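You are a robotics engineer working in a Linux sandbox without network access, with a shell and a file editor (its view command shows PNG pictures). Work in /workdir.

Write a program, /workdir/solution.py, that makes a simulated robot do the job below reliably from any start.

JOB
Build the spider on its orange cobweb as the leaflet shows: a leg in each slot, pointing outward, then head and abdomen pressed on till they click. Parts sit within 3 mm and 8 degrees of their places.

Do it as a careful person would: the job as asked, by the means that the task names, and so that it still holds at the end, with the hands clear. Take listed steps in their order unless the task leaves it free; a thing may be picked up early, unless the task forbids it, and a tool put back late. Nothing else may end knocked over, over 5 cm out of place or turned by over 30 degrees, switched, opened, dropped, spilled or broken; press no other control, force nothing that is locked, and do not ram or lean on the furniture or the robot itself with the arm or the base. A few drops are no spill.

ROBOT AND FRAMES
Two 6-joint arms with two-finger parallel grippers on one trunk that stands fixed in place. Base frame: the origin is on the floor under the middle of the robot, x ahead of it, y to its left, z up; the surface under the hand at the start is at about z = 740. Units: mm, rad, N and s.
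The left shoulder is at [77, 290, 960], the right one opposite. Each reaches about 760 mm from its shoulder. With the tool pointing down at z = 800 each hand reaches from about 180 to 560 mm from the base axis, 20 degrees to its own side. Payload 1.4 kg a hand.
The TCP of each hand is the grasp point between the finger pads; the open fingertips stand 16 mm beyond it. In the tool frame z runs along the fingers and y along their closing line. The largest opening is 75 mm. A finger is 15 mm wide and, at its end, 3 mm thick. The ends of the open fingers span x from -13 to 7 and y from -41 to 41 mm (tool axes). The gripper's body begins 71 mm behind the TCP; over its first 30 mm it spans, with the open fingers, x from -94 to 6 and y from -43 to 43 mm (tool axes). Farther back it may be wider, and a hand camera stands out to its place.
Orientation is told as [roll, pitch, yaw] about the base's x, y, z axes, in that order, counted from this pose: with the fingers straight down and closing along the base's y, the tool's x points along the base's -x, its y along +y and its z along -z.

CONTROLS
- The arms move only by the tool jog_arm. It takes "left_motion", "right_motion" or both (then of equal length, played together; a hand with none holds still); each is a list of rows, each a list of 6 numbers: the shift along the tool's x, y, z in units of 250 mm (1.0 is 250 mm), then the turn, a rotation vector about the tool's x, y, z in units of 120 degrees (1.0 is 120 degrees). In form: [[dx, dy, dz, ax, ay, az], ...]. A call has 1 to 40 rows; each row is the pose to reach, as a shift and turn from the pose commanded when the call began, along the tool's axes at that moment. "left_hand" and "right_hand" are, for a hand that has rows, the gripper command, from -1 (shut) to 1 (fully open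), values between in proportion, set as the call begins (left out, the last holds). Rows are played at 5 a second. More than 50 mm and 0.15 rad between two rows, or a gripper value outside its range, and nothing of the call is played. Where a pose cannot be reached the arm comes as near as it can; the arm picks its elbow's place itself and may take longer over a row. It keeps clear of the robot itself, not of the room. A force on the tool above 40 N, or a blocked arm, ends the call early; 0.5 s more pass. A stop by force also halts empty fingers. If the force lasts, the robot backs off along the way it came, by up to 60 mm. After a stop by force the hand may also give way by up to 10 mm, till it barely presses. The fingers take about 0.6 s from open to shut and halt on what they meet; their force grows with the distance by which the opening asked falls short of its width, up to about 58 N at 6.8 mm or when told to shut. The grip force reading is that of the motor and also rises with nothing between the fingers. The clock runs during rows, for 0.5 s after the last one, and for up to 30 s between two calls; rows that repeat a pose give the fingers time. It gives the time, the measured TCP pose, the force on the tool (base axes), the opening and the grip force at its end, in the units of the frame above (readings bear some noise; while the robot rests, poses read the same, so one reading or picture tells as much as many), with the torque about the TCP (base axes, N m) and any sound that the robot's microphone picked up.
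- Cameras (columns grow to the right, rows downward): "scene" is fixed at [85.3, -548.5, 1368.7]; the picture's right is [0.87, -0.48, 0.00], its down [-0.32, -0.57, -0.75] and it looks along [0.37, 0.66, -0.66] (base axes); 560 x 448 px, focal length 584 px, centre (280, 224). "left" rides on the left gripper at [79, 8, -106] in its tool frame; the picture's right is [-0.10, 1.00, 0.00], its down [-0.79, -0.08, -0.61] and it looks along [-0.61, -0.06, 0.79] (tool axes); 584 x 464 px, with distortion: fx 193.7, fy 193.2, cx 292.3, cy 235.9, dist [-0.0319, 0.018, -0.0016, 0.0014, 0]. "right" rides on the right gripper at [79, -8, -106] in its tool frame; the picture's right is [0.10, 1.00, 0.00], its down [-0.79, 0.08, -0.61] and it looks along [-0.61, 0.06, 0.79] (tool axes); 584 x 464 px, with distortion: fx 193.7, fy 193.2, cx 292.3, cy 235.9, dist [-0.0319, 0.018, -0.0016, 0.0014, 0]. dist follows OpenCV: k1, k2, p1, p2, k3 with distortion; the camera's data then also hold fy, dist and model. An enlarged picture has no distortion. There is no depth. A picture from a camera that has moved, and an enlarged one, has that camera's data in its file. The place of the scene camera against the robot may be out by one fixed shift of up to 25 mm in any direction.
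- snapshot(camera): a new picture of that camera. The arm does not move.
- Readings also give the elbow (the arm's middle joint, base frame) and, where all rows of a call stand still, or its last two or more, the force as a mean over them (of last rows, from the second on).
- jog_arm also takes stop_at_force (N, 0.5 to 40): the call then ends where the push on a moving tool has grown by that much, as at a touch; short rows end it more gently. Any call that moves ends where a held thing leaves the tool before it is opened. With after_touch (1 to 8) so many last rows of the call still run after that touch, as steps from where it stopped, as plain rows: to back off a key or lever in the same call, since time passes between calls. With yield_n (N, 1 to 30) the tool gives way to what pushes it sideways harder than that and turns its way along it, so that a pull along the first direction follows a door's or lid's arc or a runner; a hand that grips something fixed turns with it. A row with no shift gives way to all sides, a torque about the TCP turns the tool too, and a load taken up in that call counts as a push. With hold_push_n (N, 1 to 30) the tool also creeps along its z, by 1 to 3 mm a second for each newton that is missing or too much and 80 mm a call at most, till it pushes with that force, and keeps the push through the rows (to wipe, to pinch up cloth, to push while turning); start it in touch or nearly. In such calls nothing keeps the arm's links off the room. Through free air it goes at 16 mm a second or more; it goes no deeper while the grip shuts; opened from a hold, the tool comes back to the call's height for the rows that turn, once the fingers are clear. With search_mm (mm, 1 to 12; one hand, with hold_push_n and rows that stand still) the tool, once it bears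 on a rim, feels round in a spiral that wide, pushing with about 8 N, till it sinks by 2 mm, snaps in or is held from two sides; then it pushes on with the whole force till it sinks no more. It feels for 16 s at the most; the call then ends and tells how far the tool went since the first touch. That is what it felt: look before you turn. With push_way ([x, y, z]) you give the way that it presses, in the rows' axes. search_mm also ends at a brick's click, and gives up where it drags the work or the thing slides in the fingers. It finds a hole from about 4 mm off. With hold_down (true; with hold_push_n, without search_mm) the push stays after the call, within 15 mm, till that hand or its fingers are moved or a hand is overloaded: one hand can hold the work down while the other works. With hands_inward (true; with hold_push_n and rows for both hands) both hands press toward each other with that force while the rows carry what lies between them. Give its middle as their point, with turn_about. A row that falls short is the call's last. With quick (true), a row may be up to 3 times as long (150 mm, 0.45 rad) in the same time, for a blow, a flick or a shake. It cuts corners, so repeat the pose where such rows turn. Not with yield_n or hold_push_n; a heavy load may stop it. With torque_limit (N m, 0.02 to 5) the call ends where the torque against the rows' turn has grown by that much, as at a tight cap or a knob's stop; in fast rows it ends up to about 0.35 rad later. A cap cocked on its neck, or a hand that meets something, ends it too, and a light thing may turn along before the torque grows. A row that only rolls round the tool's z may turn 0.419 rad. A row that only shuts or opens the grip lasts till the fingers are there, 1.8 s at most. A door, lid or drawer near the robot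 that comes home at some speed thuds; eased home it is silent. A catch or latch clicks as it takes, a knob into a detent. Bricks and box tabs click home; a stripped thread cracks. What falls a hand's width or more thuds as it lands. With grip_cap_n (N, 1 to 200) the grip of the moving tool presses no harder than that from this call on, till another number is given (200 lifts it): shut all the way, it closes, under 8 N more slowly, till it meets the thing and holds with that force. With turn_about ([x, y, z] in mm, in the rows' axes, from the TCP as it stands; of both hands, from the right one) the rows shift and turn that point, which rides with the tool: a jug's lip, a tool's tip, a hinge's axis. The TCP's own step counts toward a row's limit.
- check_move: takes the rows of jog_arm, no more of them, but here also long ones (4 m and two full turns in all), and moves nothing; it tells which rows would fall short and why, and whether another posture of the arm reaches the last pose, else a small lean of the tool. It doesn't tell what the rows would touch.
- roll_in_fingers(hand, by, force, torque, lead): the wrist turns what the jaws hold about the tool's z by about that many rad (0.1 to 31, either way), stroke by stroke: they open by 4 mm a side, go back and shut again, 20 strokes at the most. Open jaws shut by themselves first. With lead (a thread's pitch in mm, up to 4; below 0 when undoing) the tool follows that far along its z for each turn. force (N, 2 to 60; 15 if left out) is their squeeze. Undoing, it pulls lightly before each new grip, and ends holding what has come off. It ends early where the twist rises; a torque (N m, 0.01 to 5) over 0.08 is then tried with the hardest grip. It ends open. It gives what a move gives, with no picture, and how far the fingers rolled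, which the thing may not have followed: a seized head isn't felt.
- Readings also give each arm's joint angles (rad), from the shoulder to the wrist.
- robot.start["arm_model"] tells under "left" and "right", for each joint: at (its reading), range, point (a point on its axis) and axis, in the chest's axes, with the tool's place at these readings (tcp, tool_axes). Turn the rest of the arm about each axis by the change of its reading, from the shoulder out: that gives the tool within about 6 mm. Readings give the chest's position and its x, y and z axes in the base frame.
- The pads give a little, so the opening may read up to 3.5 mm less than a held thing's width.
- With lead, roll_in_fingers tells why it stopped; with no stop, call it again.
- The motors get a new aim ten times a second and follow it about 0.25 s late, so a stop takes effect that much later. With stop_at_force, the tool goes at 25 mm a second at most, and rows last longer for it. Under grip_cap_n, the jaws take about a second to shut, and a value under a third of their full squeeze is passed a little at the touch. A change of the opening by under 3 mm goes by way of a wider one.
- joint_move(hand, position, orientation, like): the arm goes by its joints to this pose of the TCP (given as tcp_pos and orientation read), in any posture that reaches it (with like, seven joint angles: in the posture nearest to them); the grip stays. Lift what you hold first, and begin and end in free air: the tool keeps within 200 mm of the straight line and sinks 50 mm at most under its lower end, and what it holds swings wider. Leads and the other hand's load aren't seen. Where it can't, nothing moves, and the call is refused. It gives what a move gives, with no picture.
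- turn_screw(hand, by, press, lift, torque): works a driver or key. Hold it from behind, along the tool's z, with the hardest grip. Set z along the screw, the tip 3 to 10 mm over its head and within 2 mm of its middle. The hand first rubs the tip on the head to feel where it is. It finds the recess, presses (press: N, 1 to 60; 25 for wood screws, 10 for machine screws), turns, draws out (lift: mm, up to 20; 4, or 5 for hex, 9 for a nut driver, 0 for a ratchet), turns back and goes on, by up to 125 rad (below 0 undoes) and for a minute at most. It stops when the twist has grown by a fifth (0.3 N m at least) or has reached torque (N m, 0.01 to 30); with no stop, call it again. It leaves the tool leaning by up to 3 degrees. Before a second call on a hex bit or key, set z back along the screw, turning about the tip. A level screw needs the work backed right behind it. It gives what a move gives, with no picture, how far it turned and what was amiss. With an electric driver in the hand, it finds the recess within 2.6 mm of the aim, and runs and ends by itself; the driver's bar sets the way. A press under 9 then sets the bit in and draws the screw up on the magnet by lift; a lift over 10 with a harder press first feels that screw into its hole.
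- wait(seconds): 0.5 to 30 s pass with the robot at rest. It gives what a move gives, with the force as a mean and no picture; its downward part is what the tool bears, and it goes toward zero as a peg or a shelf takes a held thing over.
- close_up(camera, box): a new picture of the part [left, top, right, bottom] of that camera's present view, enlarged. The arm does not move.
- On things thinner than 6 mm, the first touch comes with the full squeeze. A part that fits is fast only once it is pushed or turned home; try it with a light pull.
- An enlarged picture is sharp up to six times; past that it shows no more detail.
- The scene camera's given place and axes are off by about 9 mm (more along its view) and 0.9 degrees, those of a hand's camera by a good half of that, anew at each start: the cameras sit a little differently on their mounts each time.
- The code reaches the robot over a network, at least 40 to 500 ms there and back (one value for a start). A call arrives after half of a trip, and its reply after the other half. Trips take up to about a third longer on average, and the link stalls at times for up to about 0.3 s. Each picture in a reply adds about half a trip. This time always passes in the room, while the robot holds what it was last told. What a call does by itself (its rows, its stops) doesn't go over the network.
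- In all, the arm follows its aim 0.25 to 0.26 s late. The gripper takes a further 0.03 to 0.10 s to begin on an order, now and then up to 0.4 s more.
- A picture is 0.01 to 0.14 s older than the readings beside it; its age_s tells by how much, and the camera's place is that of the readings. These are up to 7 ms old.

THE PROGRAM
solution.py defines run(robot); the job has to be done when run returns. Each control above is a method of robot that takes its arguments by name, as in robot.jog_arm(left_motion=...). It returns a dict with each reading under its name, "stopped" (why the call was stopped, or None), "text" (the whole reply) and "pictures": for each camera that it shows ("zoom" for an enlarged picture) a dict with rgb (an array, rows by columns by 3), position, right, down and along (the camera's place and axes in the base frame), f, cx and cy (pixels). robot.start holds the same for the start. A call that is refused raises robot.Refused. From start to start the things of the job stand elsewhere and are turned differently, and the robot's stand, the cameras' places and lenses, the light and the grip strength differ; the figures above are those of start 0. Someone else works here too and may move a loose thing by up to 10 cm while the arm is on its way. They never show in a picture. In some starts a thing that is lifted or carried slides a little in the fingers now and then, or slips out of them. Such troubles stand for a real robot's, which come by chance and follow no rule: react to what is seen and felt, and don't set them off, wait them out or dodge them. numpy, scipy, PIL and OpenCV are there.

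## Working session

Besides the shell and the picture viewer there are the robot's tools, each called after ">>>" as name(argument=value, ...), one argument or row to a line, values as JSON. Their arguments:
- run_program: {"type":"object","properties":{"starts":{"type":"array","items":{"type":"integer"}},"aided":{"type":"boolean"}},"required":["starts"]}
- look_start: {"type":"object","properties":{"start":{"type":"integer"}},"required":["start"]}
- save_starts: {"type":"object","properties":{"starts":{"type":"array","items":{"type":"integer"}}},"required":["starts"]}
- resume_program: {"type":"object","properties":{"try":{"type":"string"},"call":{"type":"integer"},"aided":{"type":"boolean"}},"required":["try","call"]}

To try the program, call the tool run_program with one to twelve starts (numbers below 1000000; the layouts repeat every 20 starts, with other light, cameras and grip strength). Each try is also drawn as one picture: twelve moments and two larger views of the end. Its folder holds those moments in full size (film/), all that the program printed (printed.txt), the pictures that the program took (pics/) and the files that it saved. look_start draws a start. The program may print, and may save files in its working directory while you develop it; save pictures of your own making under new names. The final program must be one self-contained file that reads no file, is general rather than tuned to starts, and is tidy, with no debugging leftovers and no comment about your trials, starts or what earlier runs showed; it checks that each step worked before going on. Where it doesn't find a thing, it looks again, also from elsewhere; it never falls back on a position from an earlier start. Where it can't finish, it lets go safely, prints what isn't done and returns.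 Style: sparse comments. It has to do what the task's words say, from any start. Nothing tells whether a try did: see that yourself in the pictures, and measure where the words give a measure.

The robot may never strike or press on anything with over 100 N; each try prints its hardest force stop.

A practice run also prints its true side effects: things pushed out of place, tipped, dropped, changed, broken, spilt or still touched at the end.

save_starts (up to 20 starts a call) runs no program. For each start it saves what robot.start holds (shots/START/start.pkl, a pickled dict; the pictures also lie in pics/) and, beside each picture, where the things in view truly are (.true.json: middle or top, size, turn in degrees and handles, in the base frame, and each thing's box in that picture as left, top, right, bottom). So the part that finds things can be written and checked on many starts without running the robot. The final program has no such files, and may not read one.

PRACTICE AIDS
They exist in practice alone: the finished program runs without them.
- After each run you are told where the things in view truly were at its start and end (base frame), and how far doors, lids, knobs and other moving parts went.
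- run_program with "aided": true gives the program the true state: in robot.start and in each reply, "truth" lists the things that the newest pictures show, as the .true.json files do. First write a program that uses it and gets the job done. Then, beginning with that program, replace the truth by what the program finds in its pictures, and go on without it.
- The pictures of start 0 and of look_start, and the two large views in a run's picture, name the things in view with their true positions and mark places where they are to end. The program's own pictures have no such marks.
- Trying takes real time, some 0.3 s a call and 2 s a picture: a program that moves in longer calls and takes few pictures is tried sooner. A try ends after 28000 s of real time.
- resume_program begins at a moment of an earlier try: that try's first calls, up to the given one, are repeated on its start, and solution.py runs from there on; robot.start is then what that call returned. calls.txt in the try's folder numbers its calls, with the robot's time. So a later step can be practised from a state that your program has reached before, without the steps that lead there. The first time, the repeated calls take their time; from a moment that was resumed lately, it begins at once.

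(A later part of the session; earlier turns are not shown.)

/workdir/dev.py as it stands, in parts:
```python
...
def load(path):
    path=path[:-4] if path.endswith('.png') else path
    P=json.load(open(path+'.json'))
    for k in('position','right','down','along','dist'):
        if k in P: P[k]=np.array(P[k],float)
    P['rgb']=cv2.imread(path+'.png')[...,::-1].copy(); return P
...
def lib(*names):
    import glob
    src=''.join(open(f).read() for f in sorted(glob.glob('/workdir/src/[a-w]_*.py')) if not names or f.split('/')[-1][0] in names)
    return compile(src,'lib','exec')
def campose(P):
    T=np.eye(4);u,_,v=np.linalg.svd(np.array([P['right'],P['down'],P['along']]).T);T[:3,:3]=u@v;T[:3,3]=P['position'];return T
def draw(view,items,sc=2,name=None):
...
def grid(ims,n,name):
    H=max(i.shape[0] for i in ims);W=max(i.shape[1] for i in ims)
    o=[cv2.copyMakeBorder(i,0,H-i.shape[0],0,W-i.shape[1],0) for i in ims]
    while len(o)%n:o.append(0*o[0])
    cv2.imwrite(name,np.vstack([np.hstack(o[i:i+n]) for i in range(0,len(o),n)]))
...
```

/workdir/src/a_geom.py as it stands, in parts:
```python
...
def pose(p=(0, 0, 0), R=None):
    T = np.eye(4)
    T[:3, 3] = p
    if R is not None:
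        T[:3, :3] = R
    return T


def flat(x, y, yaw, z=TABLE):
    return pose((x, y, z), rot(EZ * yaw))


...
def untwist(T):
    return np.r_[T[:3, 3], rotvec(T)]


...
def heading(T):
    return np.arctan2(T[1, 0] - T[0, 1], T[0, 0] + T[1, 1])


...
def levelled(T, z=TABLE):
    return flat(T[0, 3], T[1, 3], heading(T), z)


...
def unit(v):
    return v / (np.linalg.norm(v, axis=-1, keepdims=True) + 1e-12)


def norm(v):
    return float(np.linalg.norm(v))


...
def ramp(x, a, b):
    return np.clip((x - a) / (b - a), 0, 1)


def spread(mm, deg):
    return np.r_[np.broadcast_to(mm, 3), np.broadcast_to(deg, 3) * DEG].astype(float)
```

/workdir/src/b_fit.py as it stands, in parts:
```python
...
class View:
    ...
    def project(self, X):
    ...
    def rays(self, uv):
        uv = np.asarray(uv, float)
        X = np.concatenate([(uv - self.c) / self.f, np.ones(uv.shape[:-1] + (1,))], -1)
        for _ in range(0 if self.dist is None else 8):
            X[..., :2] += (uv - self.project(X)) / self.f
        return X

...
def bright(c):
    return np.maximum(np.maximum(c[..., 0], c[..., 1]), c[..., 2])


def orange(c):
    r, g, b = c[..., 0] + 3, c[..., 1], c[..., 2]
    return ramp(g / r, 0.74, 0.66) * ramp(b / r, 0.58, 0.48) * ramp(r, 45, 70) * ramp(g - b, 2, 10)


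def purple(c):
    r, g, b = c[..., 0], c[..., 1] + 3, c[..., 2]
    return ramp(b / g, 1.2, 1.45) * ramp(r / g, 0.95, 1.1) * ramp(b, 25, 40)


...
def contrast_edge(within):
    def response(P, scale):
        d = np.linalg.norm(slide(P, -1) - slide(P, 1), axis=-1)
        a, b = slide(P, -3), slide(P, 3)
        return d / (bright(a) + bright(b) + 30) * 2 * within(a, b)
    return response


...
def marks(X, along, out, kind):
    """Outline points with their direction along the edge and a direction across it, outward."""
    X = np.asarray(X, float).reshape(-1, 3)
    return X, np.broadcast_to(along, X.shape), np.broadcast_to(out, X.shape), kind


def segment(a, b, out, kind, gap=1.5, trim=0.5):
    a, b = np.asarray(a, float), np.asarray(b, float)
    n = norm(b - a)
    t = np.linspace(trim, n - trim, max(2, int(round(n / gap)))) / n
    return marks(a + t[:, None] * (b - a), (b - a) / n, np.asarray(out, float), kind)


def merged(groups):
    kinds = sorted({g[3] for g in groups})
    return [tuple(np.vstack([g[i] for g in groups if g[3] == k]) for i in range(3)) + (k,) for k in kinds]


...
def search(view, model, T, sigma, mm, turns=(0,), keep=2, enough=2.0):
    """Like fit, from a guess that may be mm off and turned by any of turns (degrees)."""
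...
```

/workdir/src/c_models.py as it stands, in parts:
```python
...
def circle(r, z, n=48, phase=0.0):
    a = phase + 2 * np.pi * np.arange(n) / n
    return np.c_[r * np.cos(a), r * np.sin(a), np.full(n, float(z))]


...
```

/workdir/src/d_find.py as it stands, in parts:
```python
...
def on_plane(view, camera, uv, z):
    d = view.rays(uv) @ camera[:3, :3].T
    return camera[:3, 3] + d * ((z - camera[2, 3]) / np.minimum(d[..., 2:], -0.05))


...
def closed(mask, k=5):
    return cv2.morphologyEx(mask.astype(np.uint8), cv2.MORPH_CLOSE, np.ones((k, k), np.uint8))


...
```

View /workdir/pics/a.png

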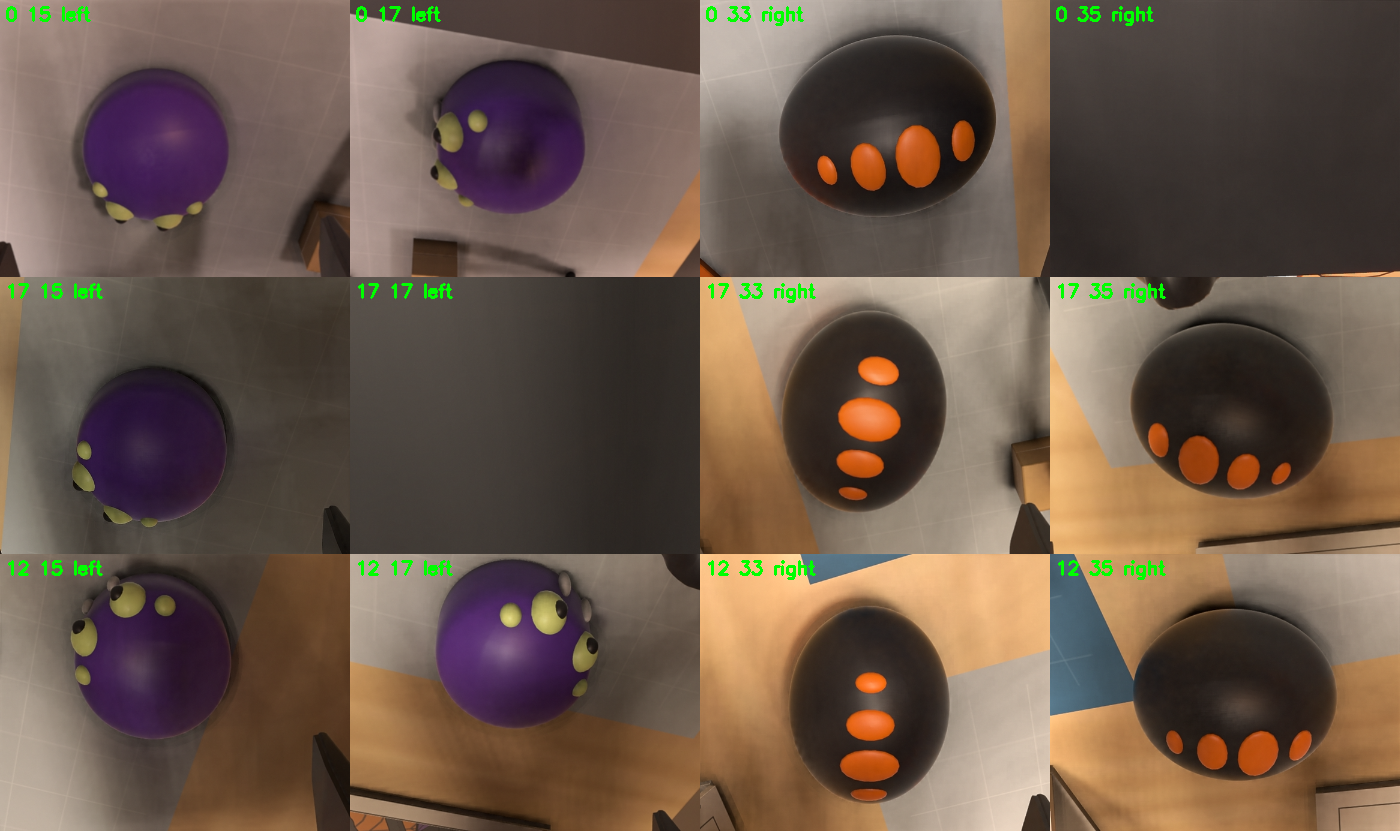

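View /workdir/pics/b.png

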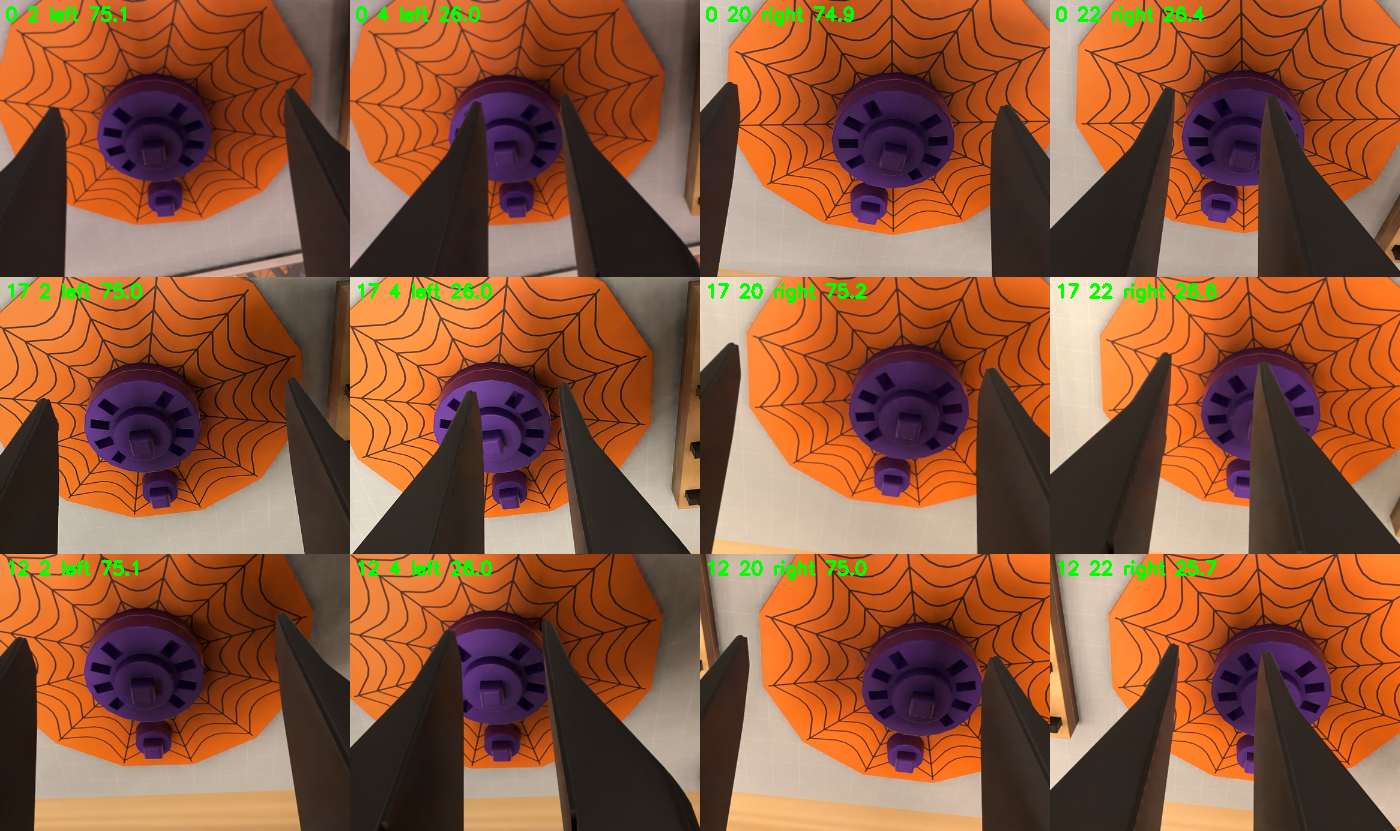

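```bash
cd /workdir && python3 - <<'E'
import pickle,cv2,numpy as np
from dev import *
tr,log=pickle.load(open(f'runs/007_start17/log.pkl','rb'))
g=lambda P,s:cv2.resize((255*(P['rgb'][...,::-1]/255.)**.6).astype(np.uint8),None,fx=s,fy=s,interpolation=cv2.INTER_CUBIC)
grid([g(log[i][3],1.3) for i in (1,4,21,22)],2,'pics/a.png')
for i in (1,4,22): print({k:v for k,v in log[i][3].items() if k!='rgb'})
E
```

```text
{'position': array([228.6,  29.2, 976.7]), 'right': array([0.1 , 0.99, 0.  ]), 'down': array([ 0.78, -0.08,  0.61]), 'along': array([ 0.61, -0.06, -0.79]), 'f': 193.7, 'cx': 292.3, 'cy': 235.9, 'fy': 193.2, 'dist': array([-0.03,  0.02, -0.  ,  0.  ,  0.  ]), 'model': 'radial', 'age_s': 0.049}
{'position': array([227.7,  28.6, 976.4]), 'right': array([0.1, 1. , 0. ]), 'down': array([ 0.79, -0.08,  0.61]), 'along': array([ 0.61, -0.06, -0.79]), 'f': 763.5, 'cx': 299.6, 'cy': 242.0, 'age_s': 0.05}
{'position': array([227.9, -28.1, 976.2]), 'right': array([-0.1 ,  0.99, -0.  ]), 'down': array([0.79, 0.08, 0.61]), 'along': array([ 0.61,  0.06, -0.79]), 'f': 750.8, 'cx': 297.5, 'cy': 241.8, 'age_s': 0.028}
```

View /workdir/pics/a.png

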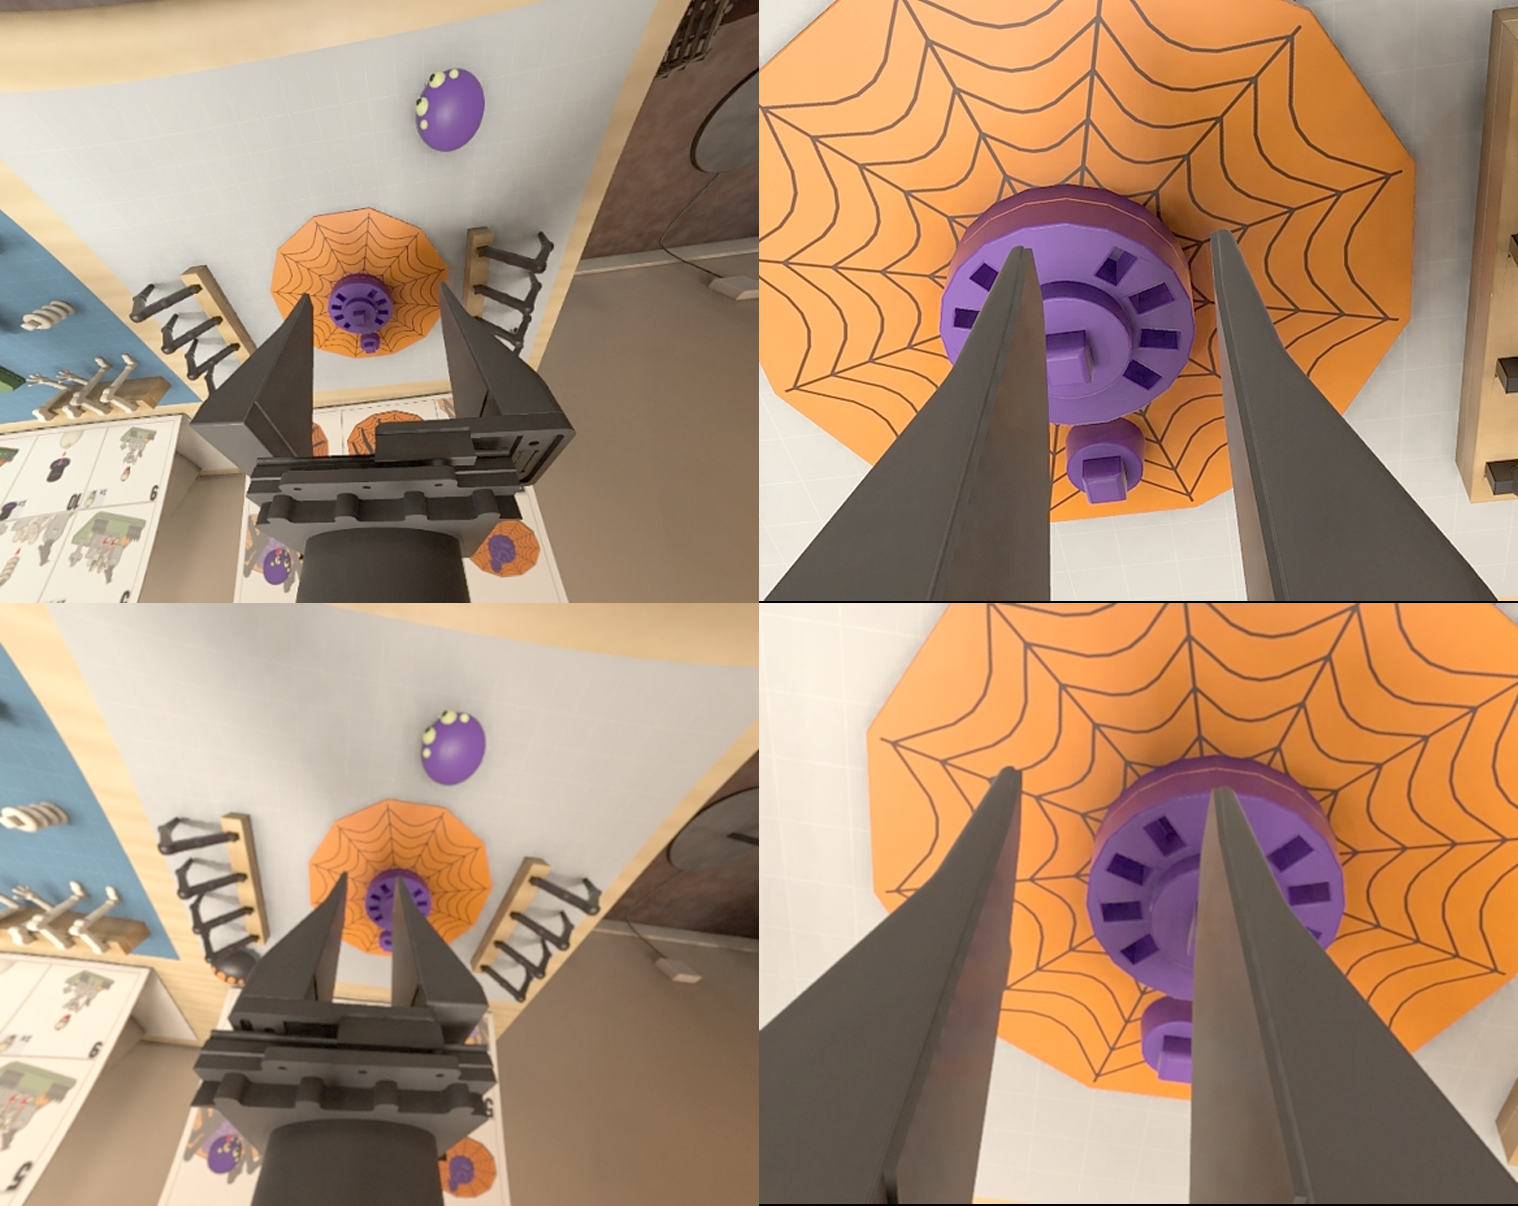

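```bash
cd /workdir && cat > g7.py <<'E'
from dev import *
import pickle
exec(lib('a','b'))
from scipy.spatial import cKDTree
def toolpose(o,h): return pose(o[h+'_tcp_pos'],Rotation.from_euler('xyz',o[h+'_orientation']).as_matrix()@DOWN)
groups=[]
for s in (0,17,12):
    tr,log=pickle.load(open(f'runs/007_start{s}/log.pkl','rb'))
    for h in HANDS:
        L=[(o,P) for hh,tag,o,P in log if hh==h and tag=='fingers']
        M=inv(campose(L[0][1]))@toolpose(L[0][0],h)
        groups.append([M,M.copy(),[(View(P),o[h+'_width']) for o,P in L]])
print(inv(groups[0][0]),inv(groups[1][0]),inv(groups[2][0]))
# triangulate start
def backp(g,k,uv,dy,s):
    v,w=g[2][k];C=inv(g[0]);d=C[:3,:3]@v.rays(np.array(uv)/1.3);t=(s*(w/2+dy)-C[1,3])/d[1];return C[:3,3]+t*d
def atz(g,k,uv,x):
    v,w=g[2][k];C=inv(g[0]);d=C[:3,:3]@v.rays(np.array(uv)/1.3);t=(x-C[0,3])/d[0];return C[:3,3]+t*d
g=groups[2]
for uv in ((250,250),(274,250),(199,378),(6,600),(456,232),(470,232),(517,347),(738,600)): print(uv,atz(g,1,uv,6.5))
for uv in ((274,250),(287,370),(291,600)): print(uv,backp(g,1,uv,0,-1))
p0=np.array([6,2.6,16, 6,8,-12, 6,20,-40,  6,0,16, -2,0,14, -8,0,-5, -25,0,-40.])
def mk(p,w):
    A=p.reshape(-1,3)
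    G=[]
    for s in(1,-1):
        V=(A+[0,w/2,0])*[1,s,1]
        G+=[segment(V[0],V[1],s*EY,'black',2,1.5),segment(V[1],V[2],s*EY,'black',2,1.5),segment(V[4],V[5],-s*EY,'black',2,1),segment(V[5],V[6],-s*EY,'black',2,1)]
        G+=[marks([(V[0]*.6+V[3]*.4),(V[0]*.5+V[3]*.5),(V[0]*.4+V[3]*.6)]*3,EY,EZ+EX,'black')]
    G=merged(G)
    return lambda eye:G
if __name__=='__main__':
    for g in groups:
        v,w=g[2][1]; r=search(v,mk(p0,w),g[0],spread(5,.5),10);g[1]=r.T;print(r.share,untwist(inv(g[0])@r.T)/spread(1,1))
    grid([draw(v,[(mk(p0,w),g[1])],.6) for g in groups for v,w in g[2]],4,'pics/a.png')
    pickle.dump(groups,open('/tmp/fing.pkl','wb'))
E
python3 g7.py
```

```text
[[  -0.1    -0.79   -0.61   80.19]
 [   1.     -0.08   -0.06    7.96]
 [   0.     -0.61    0.79 -105.87]
 [   0.      0.      0.      1.  ]] [[   0.1    -0.79   -0.61   79.32]
 [   1.      0.08    0.06   -7.91]
 [   0.     -0.61    0.79 -105.9 ]
 [   0.      0.      0.      1.  ]] [[  -0.1    -0.79   -0.61   79.12]
 [   1.     -0.08   -0.06    8.1 ]
 [  -0.     -0.61    0.79 -105.92]
 [   0.      0.      0.      1.  ]]
(250, 250) [  6.5  -17.47   5.06]
(274, 250) [  6.5  -14.17   4.57]
(199, 378) [  6.5  -20.56 -20.59]
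(6, 600) [  6.5  -34.12 -49.81]
(456, 232) [ 6.5  10.27  5.26]
(470, 232) [ 6.5  12.11  4.98]
(517, 347) [  6.5   15.79 -19.41]
(738, 600) [  6.5   30.66 -54.59]
(274, 250) [ 10.3  -13.    -1.21]
(287, 370) [ -3.61 -13.    -8.46]
(291, 600) [-18.69 -13.   -32.98]
0.6025009756013164 [-4.97 -2.1   5.8  -0.11  0.02  0.02]
0.5207086563110351 [ 5.25 -2.56 -9.27  0.1   0.46 -0.29]
0.6542367299397787 [-5.15 -3.35 -1.6  -0.4   0.74 -0.29]
0.4921875 [ 4.41 -4.79  0.27 -0.48 -0.07 -0.34]
0.45251652731824277 [ 5.62 -6.26 10.9   0.85  0.53 -0.2 ]
0.5996315307617187 [-0.16 -2.53  0.19  0.24  0.46 -0.33]
```

View /workdir/pics/a.png

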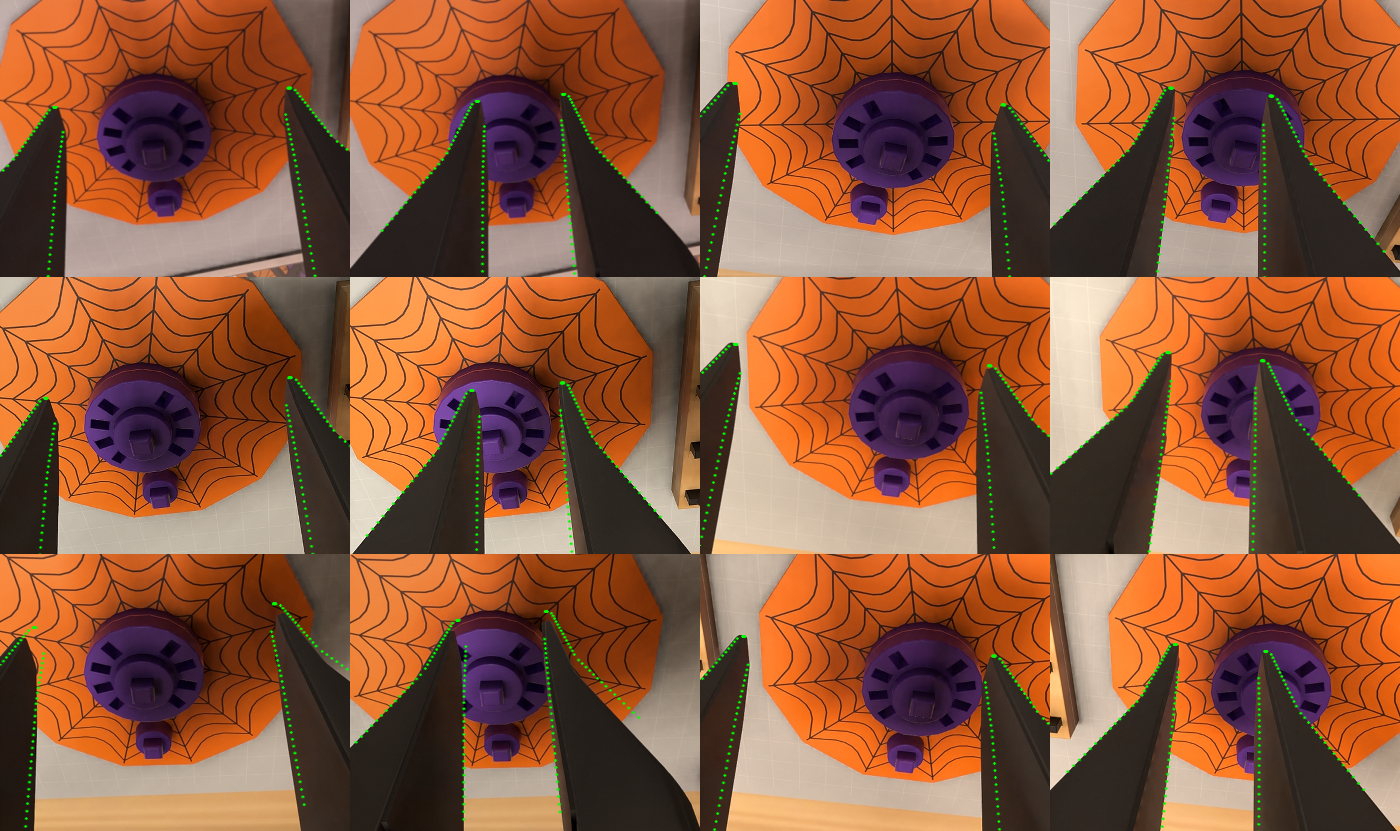

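```bash
cd /workdir && cat >> dev.py <<'E'
def bundle2(G,groups,p0,sp,sig,reaches=(8,6,4,3,3),quiet=False):
    """groups: [prior,T,[(view,mk)]]; one pose per group, mk(p)->model"""
    from scipy.spatial import cKDTree
    p=np.array(p0,float);n=len(p);sp=np.broadcast_to(sp,n);m=len(groups)
    for reach in reaches:
        rows=[]
        for k,(T0,T,vs) in enumerate(groups):
            eye=np.linalg.inv(T)[:3,3]
            for v,mk in vs:
                m0=mk(p);X0=np.vstack([g[0] for g in m0(eye)])
                X,uv,nn,R=G['responses'](v,T,m0,reach);d,w=G['peaks'](R,reach);idx=cKDTree(X0).query(X)[1]
                J=np.zeros((len(X),n+6*m))
                for j,e in enumerate(np.eye(n)):
                    X1=np.vstack([g[0] for g in mk(p+0.01*e)(eye)])
                    X1=X1[idx] if len(X1)==len(X0) else X1[cKDTree(X1).query(X)[1]]
                    J[:,j]=np.clip(((v.project(G['apply'](T,X1))-uv)*nn).sum(1)/0.01,-60,60)
                J[:,n+6*k:n+6*k+6]=G['slopes'](v,T,X,nn);rows.append((J,d,w))
        J,d,w0=[np.concatenate(a) for a in zip(*rows)];x=np.zeros(J.shape[1])
        W=np.r_[1/sp**2,np.tile(1/sig**2,m)];off=np.r_[p-p0,np.concatenate([G['untwist'](np.linalg.inv(g[0])@g[1]) for g in groups])]
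        for sc in np.geomspace(reach,0.8,8):
            w=w0/(1+((d-J@x)/sc)**2)**2*min(1,(3/reach)**2)
            H=J.T@(J*w[:,None])+np.diag(W);x=np.linalg.solve(H,J.T@(w*d)-W*off)
        p+=x[:n]
        for k,g in enumerate(groups): g[1]=g[1]@G['twist'](x[n+6*k:n+6*k+6])
        r=d-J@x
        if not quiet: print(reach,'inl',(w0*(abs(r)<1)).sum().round(),'of',len(d),'rms',np.sqrt((w*r*r).sum()/w.sum()).round(3))
    return p,np.sqrt(np.diag(np.linalg.inv(H)))[:n]
E
cat > g8.py <<'E'
exec(open('g7.py').read().split("if __name__")[0].replace('print','str').replace("str(inv(groups[0][0]),","str((").replace("inv(groups[2][0]))","inv(groups[2][0])))").replace("str(uv,","(uv,"))
for g in groups:
    v,w=g[2][0]
    r=max((search(v,mk(p0,w),g[0]@pose(d*unit(inv(g[0])[:3,3])),spread(5,.5),12) for d in(-8,0,8)),key=lambda r:r.hits);g[1]=r.T;print(r.share)
GG=[[g[0],g[1],[(v,(lambda p,w=w:mk(p,w))) for v,w in g[2]]] for g in groups]
sp=np.array([3,.3,.3, 5,3,5, 10,5,.1, 3,.05,.3, 6,.5,1, 8,.5,.1, 15,.5,.1])
p,e=bundle2(globals(),GG,p0,sp,spread(4,.4),(20,20,14,14,10,8,6,4,3,3,3))
print(p.reshape(-1,3),e.reshape(-1,3),sep='\n')
for g in GG: print(untwist(inv(g[0])@g[1])/spread(1,1))
grid([draw(v,[(m(p),g[1])],.6) for g in GG for v,m in g[2]],4,'pics/a.png')
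pickle.dump([g[:2] for g in GG],open('/tmp/fing2.pkl','wb'))
E
python3 g8.py
```

```text
0.4752475247524752
0.29097492878253645
0.4
0.4020618556701031
0.39622641509433965
0.35135135135135137
20 inl 509.0 of 1389 rms 0.608
20 inl 801.0 of 1303 rms 0.522
14 inl 943.0 of 1316 rms 0.442
14 inl 938.0 of 1302 rms 0.44
10 inl 1016.0 of 1313 rms 0.407
8 inl 1026.0 of 1299 rms 0.378
6 inl 1087.0 of 1300 rms 0.341
4 inl 1112.0 of 1299 rms 0.302
3 inl 1105.0 of 1280 rms 0.286
3 inl 1107.0 of 1278 rms 0.286
3 inl 1099.0 of 1279 rms 0.289
[[  7.82   2.63  15.66]
 [  8.17   7.52 -12.83]
 [  8.48  18.67 -40.  ]
 [  6.18  -0.    16.  ]
 [ -3.91  -0.07  14.04]
 [-21.16   0.38  -4.97]
 [-51.41   2.47 -39.99]]
[[1.21 0.07 0.28]
 [1.21 0.08 0.44]
 [1.27 0.37 0.1 ]
 [1.24 0.05 0.3 ]
 [1.56 0.08 0.99]
 [1.28 0.05 0.1 ]
 [1.51 0.15 0.1 ]]
[-6.72 -2.07  6.88  0.09 -0.32  0.33]
[ 4.51 -2.66 -9.79  0.18  0.45 -0.04]
[-6.77 -3.32 -0.74 -0.14  0.25 -0.04]
[ 3.21 -4.8   0.11 -0.22 -0.41  0.45]
[ 6.63 -6.92  0.66  0.07  0.17 -0.2 ]
[-1.55 -2.61  0.81  0.39  0.24  0.04]
```

View /workdir/pics/a.png

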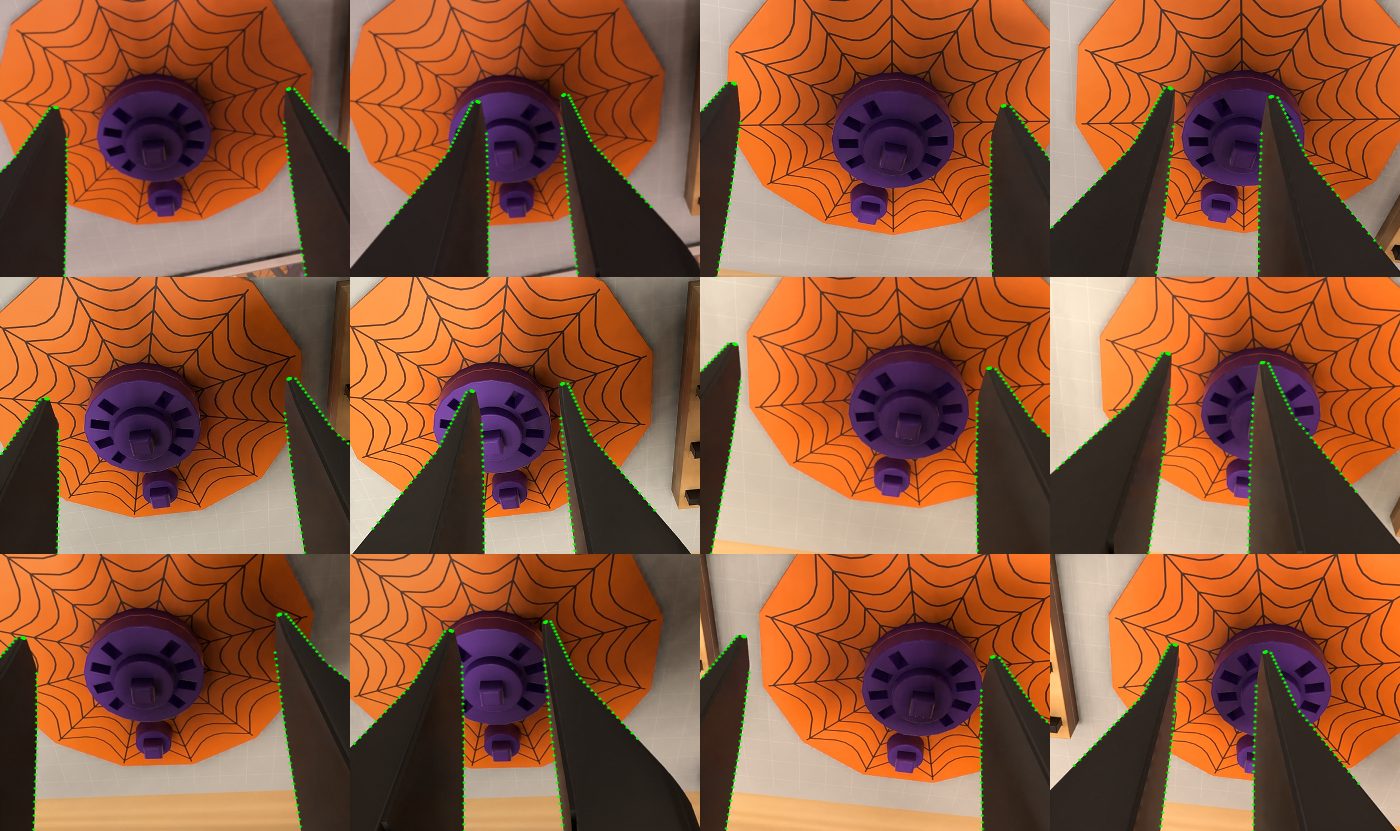

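```bash
cd /workdir && python3 - <<'E'
import pickle,cv2,numpy as np
from dev import *
g=lambda P,s:cv2.resize((255*(P['rgb'][...,::-1]/255.)**.6).astype(np.uint8),None,fx=s,fy=s,interpolation=cv2.INTER_CUBIC)
L={s:pickle.load(open(f'runs/007_start{s}/log.pkl','rb'))[1] for s in (0,12,17)}
grid([g(L[s][i][3],1.1) for s,i in ((12,15),(12,17),(0,17),(17,35))],2,'pics/a.png')
E
ls runs/003_start9/pics runs/004_start0/pics runs/006_start0/pics | grep png | tr '\n' ' '; cat shots/0/pics/000_scene.true.json | head -c 2500
```

```text
000_left.png 000_right.png 000_scene.png 001_zoom.png 002_zoom.png 003_zoom.png 004_zoom.png 005_zoom.png 006_zoom.png 007_zoom.png 008_zoom.png 009_zoom.png 010_zoom.png 000_left.png 000_right.png 000_scene.png 046_right.png 047_zoom.png 048_zoom.png 051_right.png 052_zoom.png 000_left.png 000_right.png 000_scene.png 004_right.png 005_zoom.png 006_zoom.png 009_right.png 010_zoom.png 011_zoom.png 018_right.png 019_zoom.png 025_scene.png 027_scene.png 031_right.png {"time_s": 0.0, "things": [{"name": "cobweb stand", "centre": [388.0, -3.0, 760.0], "size": [194.0, 194.0, 41.0], "yaw": -93.0, "tilt": 0, "foot_top_z": [740.0, 781.0], "box": [225, 231, 355, 325]}, {"name": "spider leg", "centre": [338.0, 154.0, 772.0], "size": [70.0, 8.0, 64.0], "yaw": 90.0, "tilt": 0, "foot_top_z": [740.0, 805.0], "box": [218, 211, 228, 232]}, {"name": "spider leg", "centre": [380.0, 154.0, 772.0], "size": [70.0, 8.0, 64.0], "yaw": 90.0, "tilt": 0, "foot_top_z": [740.0, 805.0], "box": [231, 188, 251, 224]}, {"name": "spider leg", "centre": [422.0, 154.0, 772.0], "size": [70.0, 8.0, 64.0], "yaw": 90.0, "tilt": 0, "foot_top_z": [740.0, 805.0], "box": [253, 181, 274, 216]}, {"name": "spider leg", "centre": [464.0, 154.0, 772.0], "size": [70.0, 8.0, 64.0], "yaw": 90.0, "tilt":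 0, "foot_top_z": [740.0, 805.0], "box": [274, 194, 296, 208]}, {"name": "spider leg", "centre": [338.0, -190.0, 772.0], "size": [70.0, 8.0, 64.0], "yaw": -90.0, "tilt": 0, "foot_top_z": [740.0, 805.0], "box": [314, 345, 347, 399]}, {"name": "spider leg", "centre": [380.0, -190.0, 772.0], "size": [70.0, 8.0, 64.0], "yaw": -90.0, "tilt": 0, "foot_top_z": [740.0, 805.0], "box": [341, 331, 375, 385]}, {"name": "spider leg", "centre": [422.0, -190.0, 772.0], "size": [70.0, 8.0, 64.0], "yaw": -90.0, "tilt": 0, "foot_top_z": [740.0, 805.0], "box": [367, 319, 402, 371]}, {"name": "spider leg", "centre": [464.0, -190.0, 772.0], "size": [70.0, 8.0, 64.0], "yaw": -90.0, "tilt": 0, "foot_top_z": [740.0, 805.0], "box": [392, 306, 427, 358]}, {"name": "spider head", "centre": [263.0, 145.0, 753.0], "size": [47.0, 47.0, 27.0], "yaw": 0.0, "tilt": 0, "foot_top_z": [740.0, 767.0]}, {"name": "spider abdomen", "centre": [223.0, -85.0, 761.0], "size": [50.0, 62.0, 42.0], "yaw": 91.0, "tilt": 0, "foot_top_z": [740.0, 782.0], "box": [190, 328, 236, 368]}, {"name": "backbone", "centre": [351.0, -338.0, 758.0], "size": [20.0, 20.0, 36.0], "yaw": -70.0, "tilt": 0, "foot_top_z": [740.0, 776.0]}, {"name": "leg bone", "centre": [464.0, -331.0, 767.0], "size": [64.0, 8.0, 54.0], "yaw": 180.0, "tilt": 0, "foot_top_z": [740.0, 794.0], "box": [462, 385, 515, 435]}, {"name": "ribcage", "centre": [271.0, -358.0, 765.0], "size": [83.0, 33.0, 51.0], "yaw": -98.0, "tilt": 0, "foot_top_z": [740.0, 791.0]}, {"name": "leg bone", "centre": [464.0, -369.0, 767.0], "size": [64.0, 8.0, 54.0], "yaw": 180.0, "tilt": 0, "foot_top_z": [740.0, 794.0], "box": [496, 410, 540, 448]}, {"name": "grinning skull", "centre"
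```

View /workdir/pics/a.png

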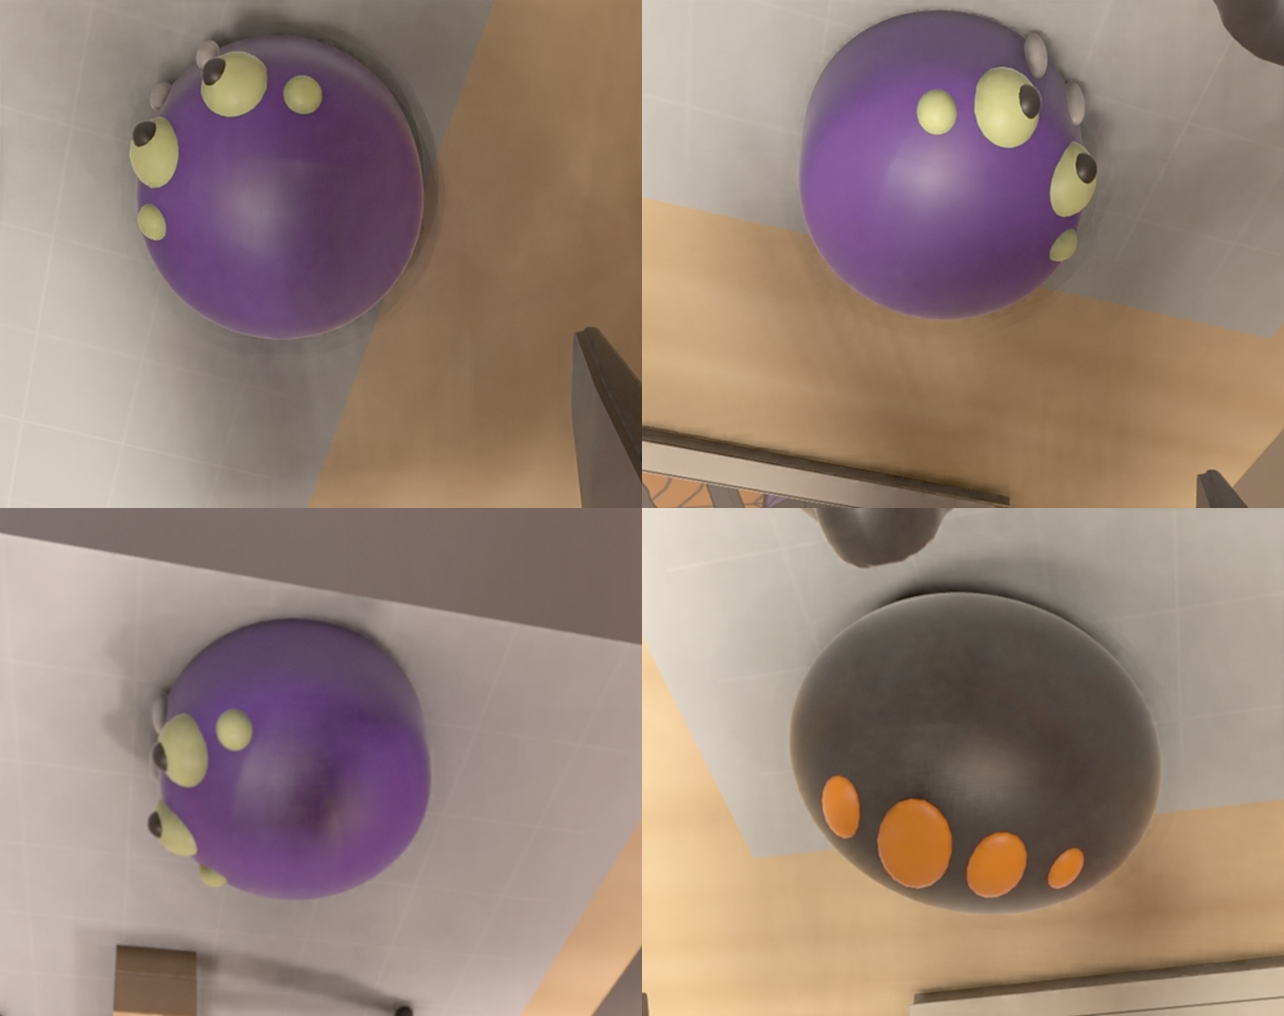

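```bash
cd /workdir && cat > g9.py <<'E'
from dev import *
import pickle
exec(lib('a','b','c','d'))
def lime(c):
    r,g,b=c[...,0]+3,c[...,1]+3,c[...,2]
    return ramp(g/r,0.74,0.82)*ramp(b/g,0.8,0.66)*ramp(g,45,65)
EDGES['lime']=contrast_edge(lambda a,b: lime(a)*(1-lime(b)))
def silhouette(V, eye, kind, n):
    v = unit(V.mean(0) - eye)
    e = unit(np.cross(v, [0.3, 1, 0.1]))
    across = np.array([e, np.cross(v, e)])
    P = (V - eye) @ across.T / ((V - eye) @ v)[:, None]
    rim = cv2.convexHull((P * 1000).astype(np.float32), returnPoints=False).ravel()
    angle = np.arctan2(P[rim, 1], P[rim, 0])
    X = np.stack([np.interp(np.arange(n) * 2 * np.pi / n, angle, c, period=2 * np.pi) for c in V[rim].T], 1)
    Y = (X - eye) / ((X - eye) @ v)[:, None]
    along = unit(np.roll(Y, -1, 0) - np.roll(Y, 1, 0))
    return marks(X, along, np.cross(along, v), kind)
def cap(n=16,rings=5):
    return np.vstack([circle(np.cos(a), np.sin(a), n) for a in np.linspace(0, 1.5, rings)])
hn='R h1 H pw az r z el a h az2 r2 z2 el2 a2 h2'.split()
hp=np.array([23.3,14,27,2, 21,20.5,18,35,6,3.5, 52,18.5,22,50,3.2,2.4]);hs=np.array([.01,3,.3,.4, 4,2,3,15,1,1.5, 5,2,3,15,1,1])
def mkh(p):
    q=dict(zip(hn,p));k=2/q['pw']
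    V=np.vstack([circle(q['R'],0,64)]+[circle(q['R']*np.cos(a)**k,q['h1']+(q['H']-q['h1'])*np.sin(a)**k,64) for a in np.linspace(0,1.5,16)])
    eyes=[]
    for t in ('','2'):
        for s in (1,-1):
            Rz=rot(EZ*(s*q['az'+t]-90)*DEG);R=Rz@rot(EY*(90-q['el'+t])*DEG)
            c=Rz@[q['r'+t],0,q['z'+t]]
            eyes.append((c,R[:,2],(cap(24)*[q['a'+t],q['a'+t],q['h'+t]])@R.T+c))
    def model(eye):
        return merged([silhouette(V,eye,'purple',90)]+[silhouette(E,eye,'lime',20) for c,n,E in eyes if n@unit(eye-c)>0.15])
    return model
an='a b c zc y0 y1 y2 y3 u0 u1 u2 u3 v0 v1 v2 v3 up'.split()
ap=np.array([25,31,21,21, -17,-7,5.5,17, 3.8,6,7.5,5, 2.5,4,5.5,3.3,.3]);as_=np.array([.05,.05,1,.01,3,3,3,3,1,1,1,1,1,1,1,1,.5])
def mka(p):
    q=dict(zip(an,p));ax=np.array([q['a'],q['b'],q['c']]);c0=(42-q['c'])*EZ
    V=np.vstack([circle(np.cos(a),np.sin(a),64) for a in np.linspace(-1.5,1.5,40)])*ax+c0
    spots=[]
    for i in '0123':
        c=np.array([0,q['y'+i],q['c']*np.sqrt(1-(q['y'+i]/q['b'])**2)]);n=unit(c/ax**2)
        S=circle(1,0,20)*[q['u'+i],q['v'+i],0]+c*[0,1,0]
        S[:,2]=q['c']*np.sqrt(1-(S[:,0]/q['a'])**2-(S[:,1]/q['b'])**2)
        S=S+c0+q['up']*n;spots.append((S,n))
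    def model(eye):
        return merged([silhouette(V,eye,'black',100)]+[marks(S,np.roll(S,1,0)-np.roll(S,-1,0),S-S.mean(0),'orange') for S,n in spots if n@unit(eye-S[0])>0.25])
    return model
def init(v,P,name,tr,model,test,z):
    C=campose(P);m=closed(test(v.rgb),9);n,lab,st,mid=cv2.connectedComponentsWithStats(m)
    i=1+np.argmax(st[1:,4]*np.exp(-np.linalg.norm(mid[1:]-[292,232],axis=1)/100));p=on_plane(v,C,mid[i],TABLE+z)
    T=inv(C)@flat(p[0],p[1],tr['yaw']*DEG)
    return max((fit(v,model,T@flat(0,0,a*DEG,0),spread(15,(2,2,10)),None,(30,20,12,8,5,3)) for a in (-10,0,10)),key=lambda r:r.hits)
if __name__=='__main__':
  ims=[];out={}
  for name,mk,p0,sp,test,z,L in (('spider head',mkh,hp,hs,lambda c:purple(c)>.5,12,((0,15),(0,17),(17,15),(12,15),(12,17))),('spider abdomen',mka,ap,as_,lambda c:(bright(c)<60)|(orange(c)>.9)&(c[...,2]<50),21,((0,33),(17,33),(17,35),(12,33),(12,35)))):
    G=[]
    for s,i in L:
        tr,log=pickle.load(open(f'runs/007_start{s}/log.pkl','rb'));P=log[i][3];v=View(P);t=[t for t in tr if t['name']==name][0]
        r=init(v,P,name,t,mk(p0),test,z);W=campose(P)@r.T;print(s,i,r.share,W[:3,3],heading(W)/DEG,t['centre'],t['yaw'])
        G.append([inv(campose(P))@levelled(W),r.T,[(v,mk)]])
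    p,e=bundle2(globals(),G,p0,sp,spread(10,(2,2,10)),(14,14,10,10,8,6,4,3,3))
    print(dict(zip(hn if mk is mkh else an,zip(p.round(2).tolist(),e.round(2).tolist()))));out[name]=p
    for g in G: print(untwist(inv(g[0])@g[1])/spread(1,1))
    ims+=[draw(g[2][0][0],[(mk(p),g[1])],.6) for g in G]
  grid(ims,4,'pics/a.png');pickle.dump(out,open('/tmp/ha.pkl','wb'))
E
python3 g9.py
```

```text
0 15 0.4012736393855168 [258.43 136.12 731.61] 2.1068145066407014 [263.0, 145.0, 753.0] 0.0
0 17 0.3866478863884421 [272.29 141.7  734.69] -2.7101208566521047 [263.0, 145.0, 753.0] 0.0
17 15 0.2869378153483073 [226.64  81.85 743.57] -37.9984742987692 [232.0, 93.0, 753.0] -40.0
12 15 0.3292800454532399 [471.57 196.88 739.3 ] -126.41101406990036 [481.0, 189.0, 753.0] -124.0
12 17 0.22655345775462962 [472.11 183.09 735.35] -126.48859571184174 [481.0, 189.0, 753.0] -124.0
14 inl 408.0 of 782 rms 0.384
14 inl 486.0 of 810 rms 0.345
10 inl 504.0 of 810 rms 0.306
10 inl 523.0 of 830 rms 0.306
8 inl 539.0 of 850 rms 0.295
6 inl 542.0 of 850 rms 0.285
4 inl 541.0 of 850 rms 0.275
3 inl 543.0 of 850 rms 0.269
3 inl 544.0 of 850 rms 0.269
{'R': (23.3, 0.01), 'h1': (12.5, 0.38), 'H': (26.95, 0.29), 'pw': (1.7, 0.05), 'az': (22.26, 0.13), 'r': (21.57, 0.11), 'z': (16.6, 0.24), 'el': (41.08, 1.03), 'a': (5.12, 0.03), 'h': (3.33, 0.12), 'az2': (50.58, 0.24), 'r2': (20.12, 0.09), 'z2': (18.75, 0.21), 'el2': (48.82, 1.62), 'a2': (2.86, 0.02), 'h2': (2.19, 0.1)}
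[ 0.22  0.02 -5.63 -1.12 -0.09  0.43]
[-1.2  -0.22 -2.17 -0.43 -0.08  5.09]
[ 2.25 -1.42  1.58 -0.13 -1.11 -0.1 ]
[ 1.49  1.12 -1.68 -0.91 -1.02  0.15]
[-2.13  1.98 -5.54 -1.55 -0.58  0.67]
0 33 0.5000992668999567 [219.13 -91.17 747.68] 84.07703242572362 [223.0, -85.0, 761.0] 91.0
17 33 0.5676625569661459 [ 529.75 -195.65  737.76] 153.33902946746284 [525.0, -197.0, 761.0] 156.0
17 35 0.41420559353298614 [ 520.24 -193.62  745.63] 152.39807716793416 [525.0, -197.0, 761.0] 156.0
12 33 0.4593944973415799 [ 502.02 -200.15  736.91] -16.08056997973694 [498.0, -206.0, 761.0] -17.0
12 35 0.36666666666666664 [ 493.35 -200.58  748.56] -14.680937762035809 [498.0, -206.0, 761.0] -17.0
14 inl 497.0 of 900 rms 0.522
14 inl 606.0 of 900 rms 0.522
10 inl 683.0 of 900 rms 0.382
10 inl 717.0 of 900 rms 0.371
8 inl 730.0 of 900 rms 0.357
6 inl 736.0 of 900 rms 0.347
4 inl 744.0 of 900 rms 0.338
3 inl 741.0 of 900 rms 0.331
3 inl 742.0 of 900 rms 0.33
{'a': (24.96, 0.04), 'b': (31.02, 0.04), 'c': (22.46, 0.1), 'zc': (21.0, 0.01), 'y0': (-16.2, 0.12), 'y1': (-5.0, 0.12), 'y2': (8.09, 0.12), 'y3': (20.24, 0.12), 'u0': (4.35, 0.04), 'u1': (6.97, 0.05), 'u2': (8.77, 0.06), 'u3': (5.75, 0.06), 'v0': (2.59, 0.04), 'v1': (4.49, 0.03), 'v2': (5.78, 0.04), 'v3': (3.18, 0.04), 'up': (0.45, 0.1)}
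[ 1.17  0.77  7.79  0.8  -0.15  2.47]
[-0.05  0.37 -1.16 -2.37 -0.14  0.3 ]
[-5.63 -1.68  1.04 -2.99  1.17  1.67]
[ 0.43  1.22 -2.81  2.33 -0.85  0.14]
[ 7.29 -1.01  2.66  1.95 -1.14 -1.27]
```

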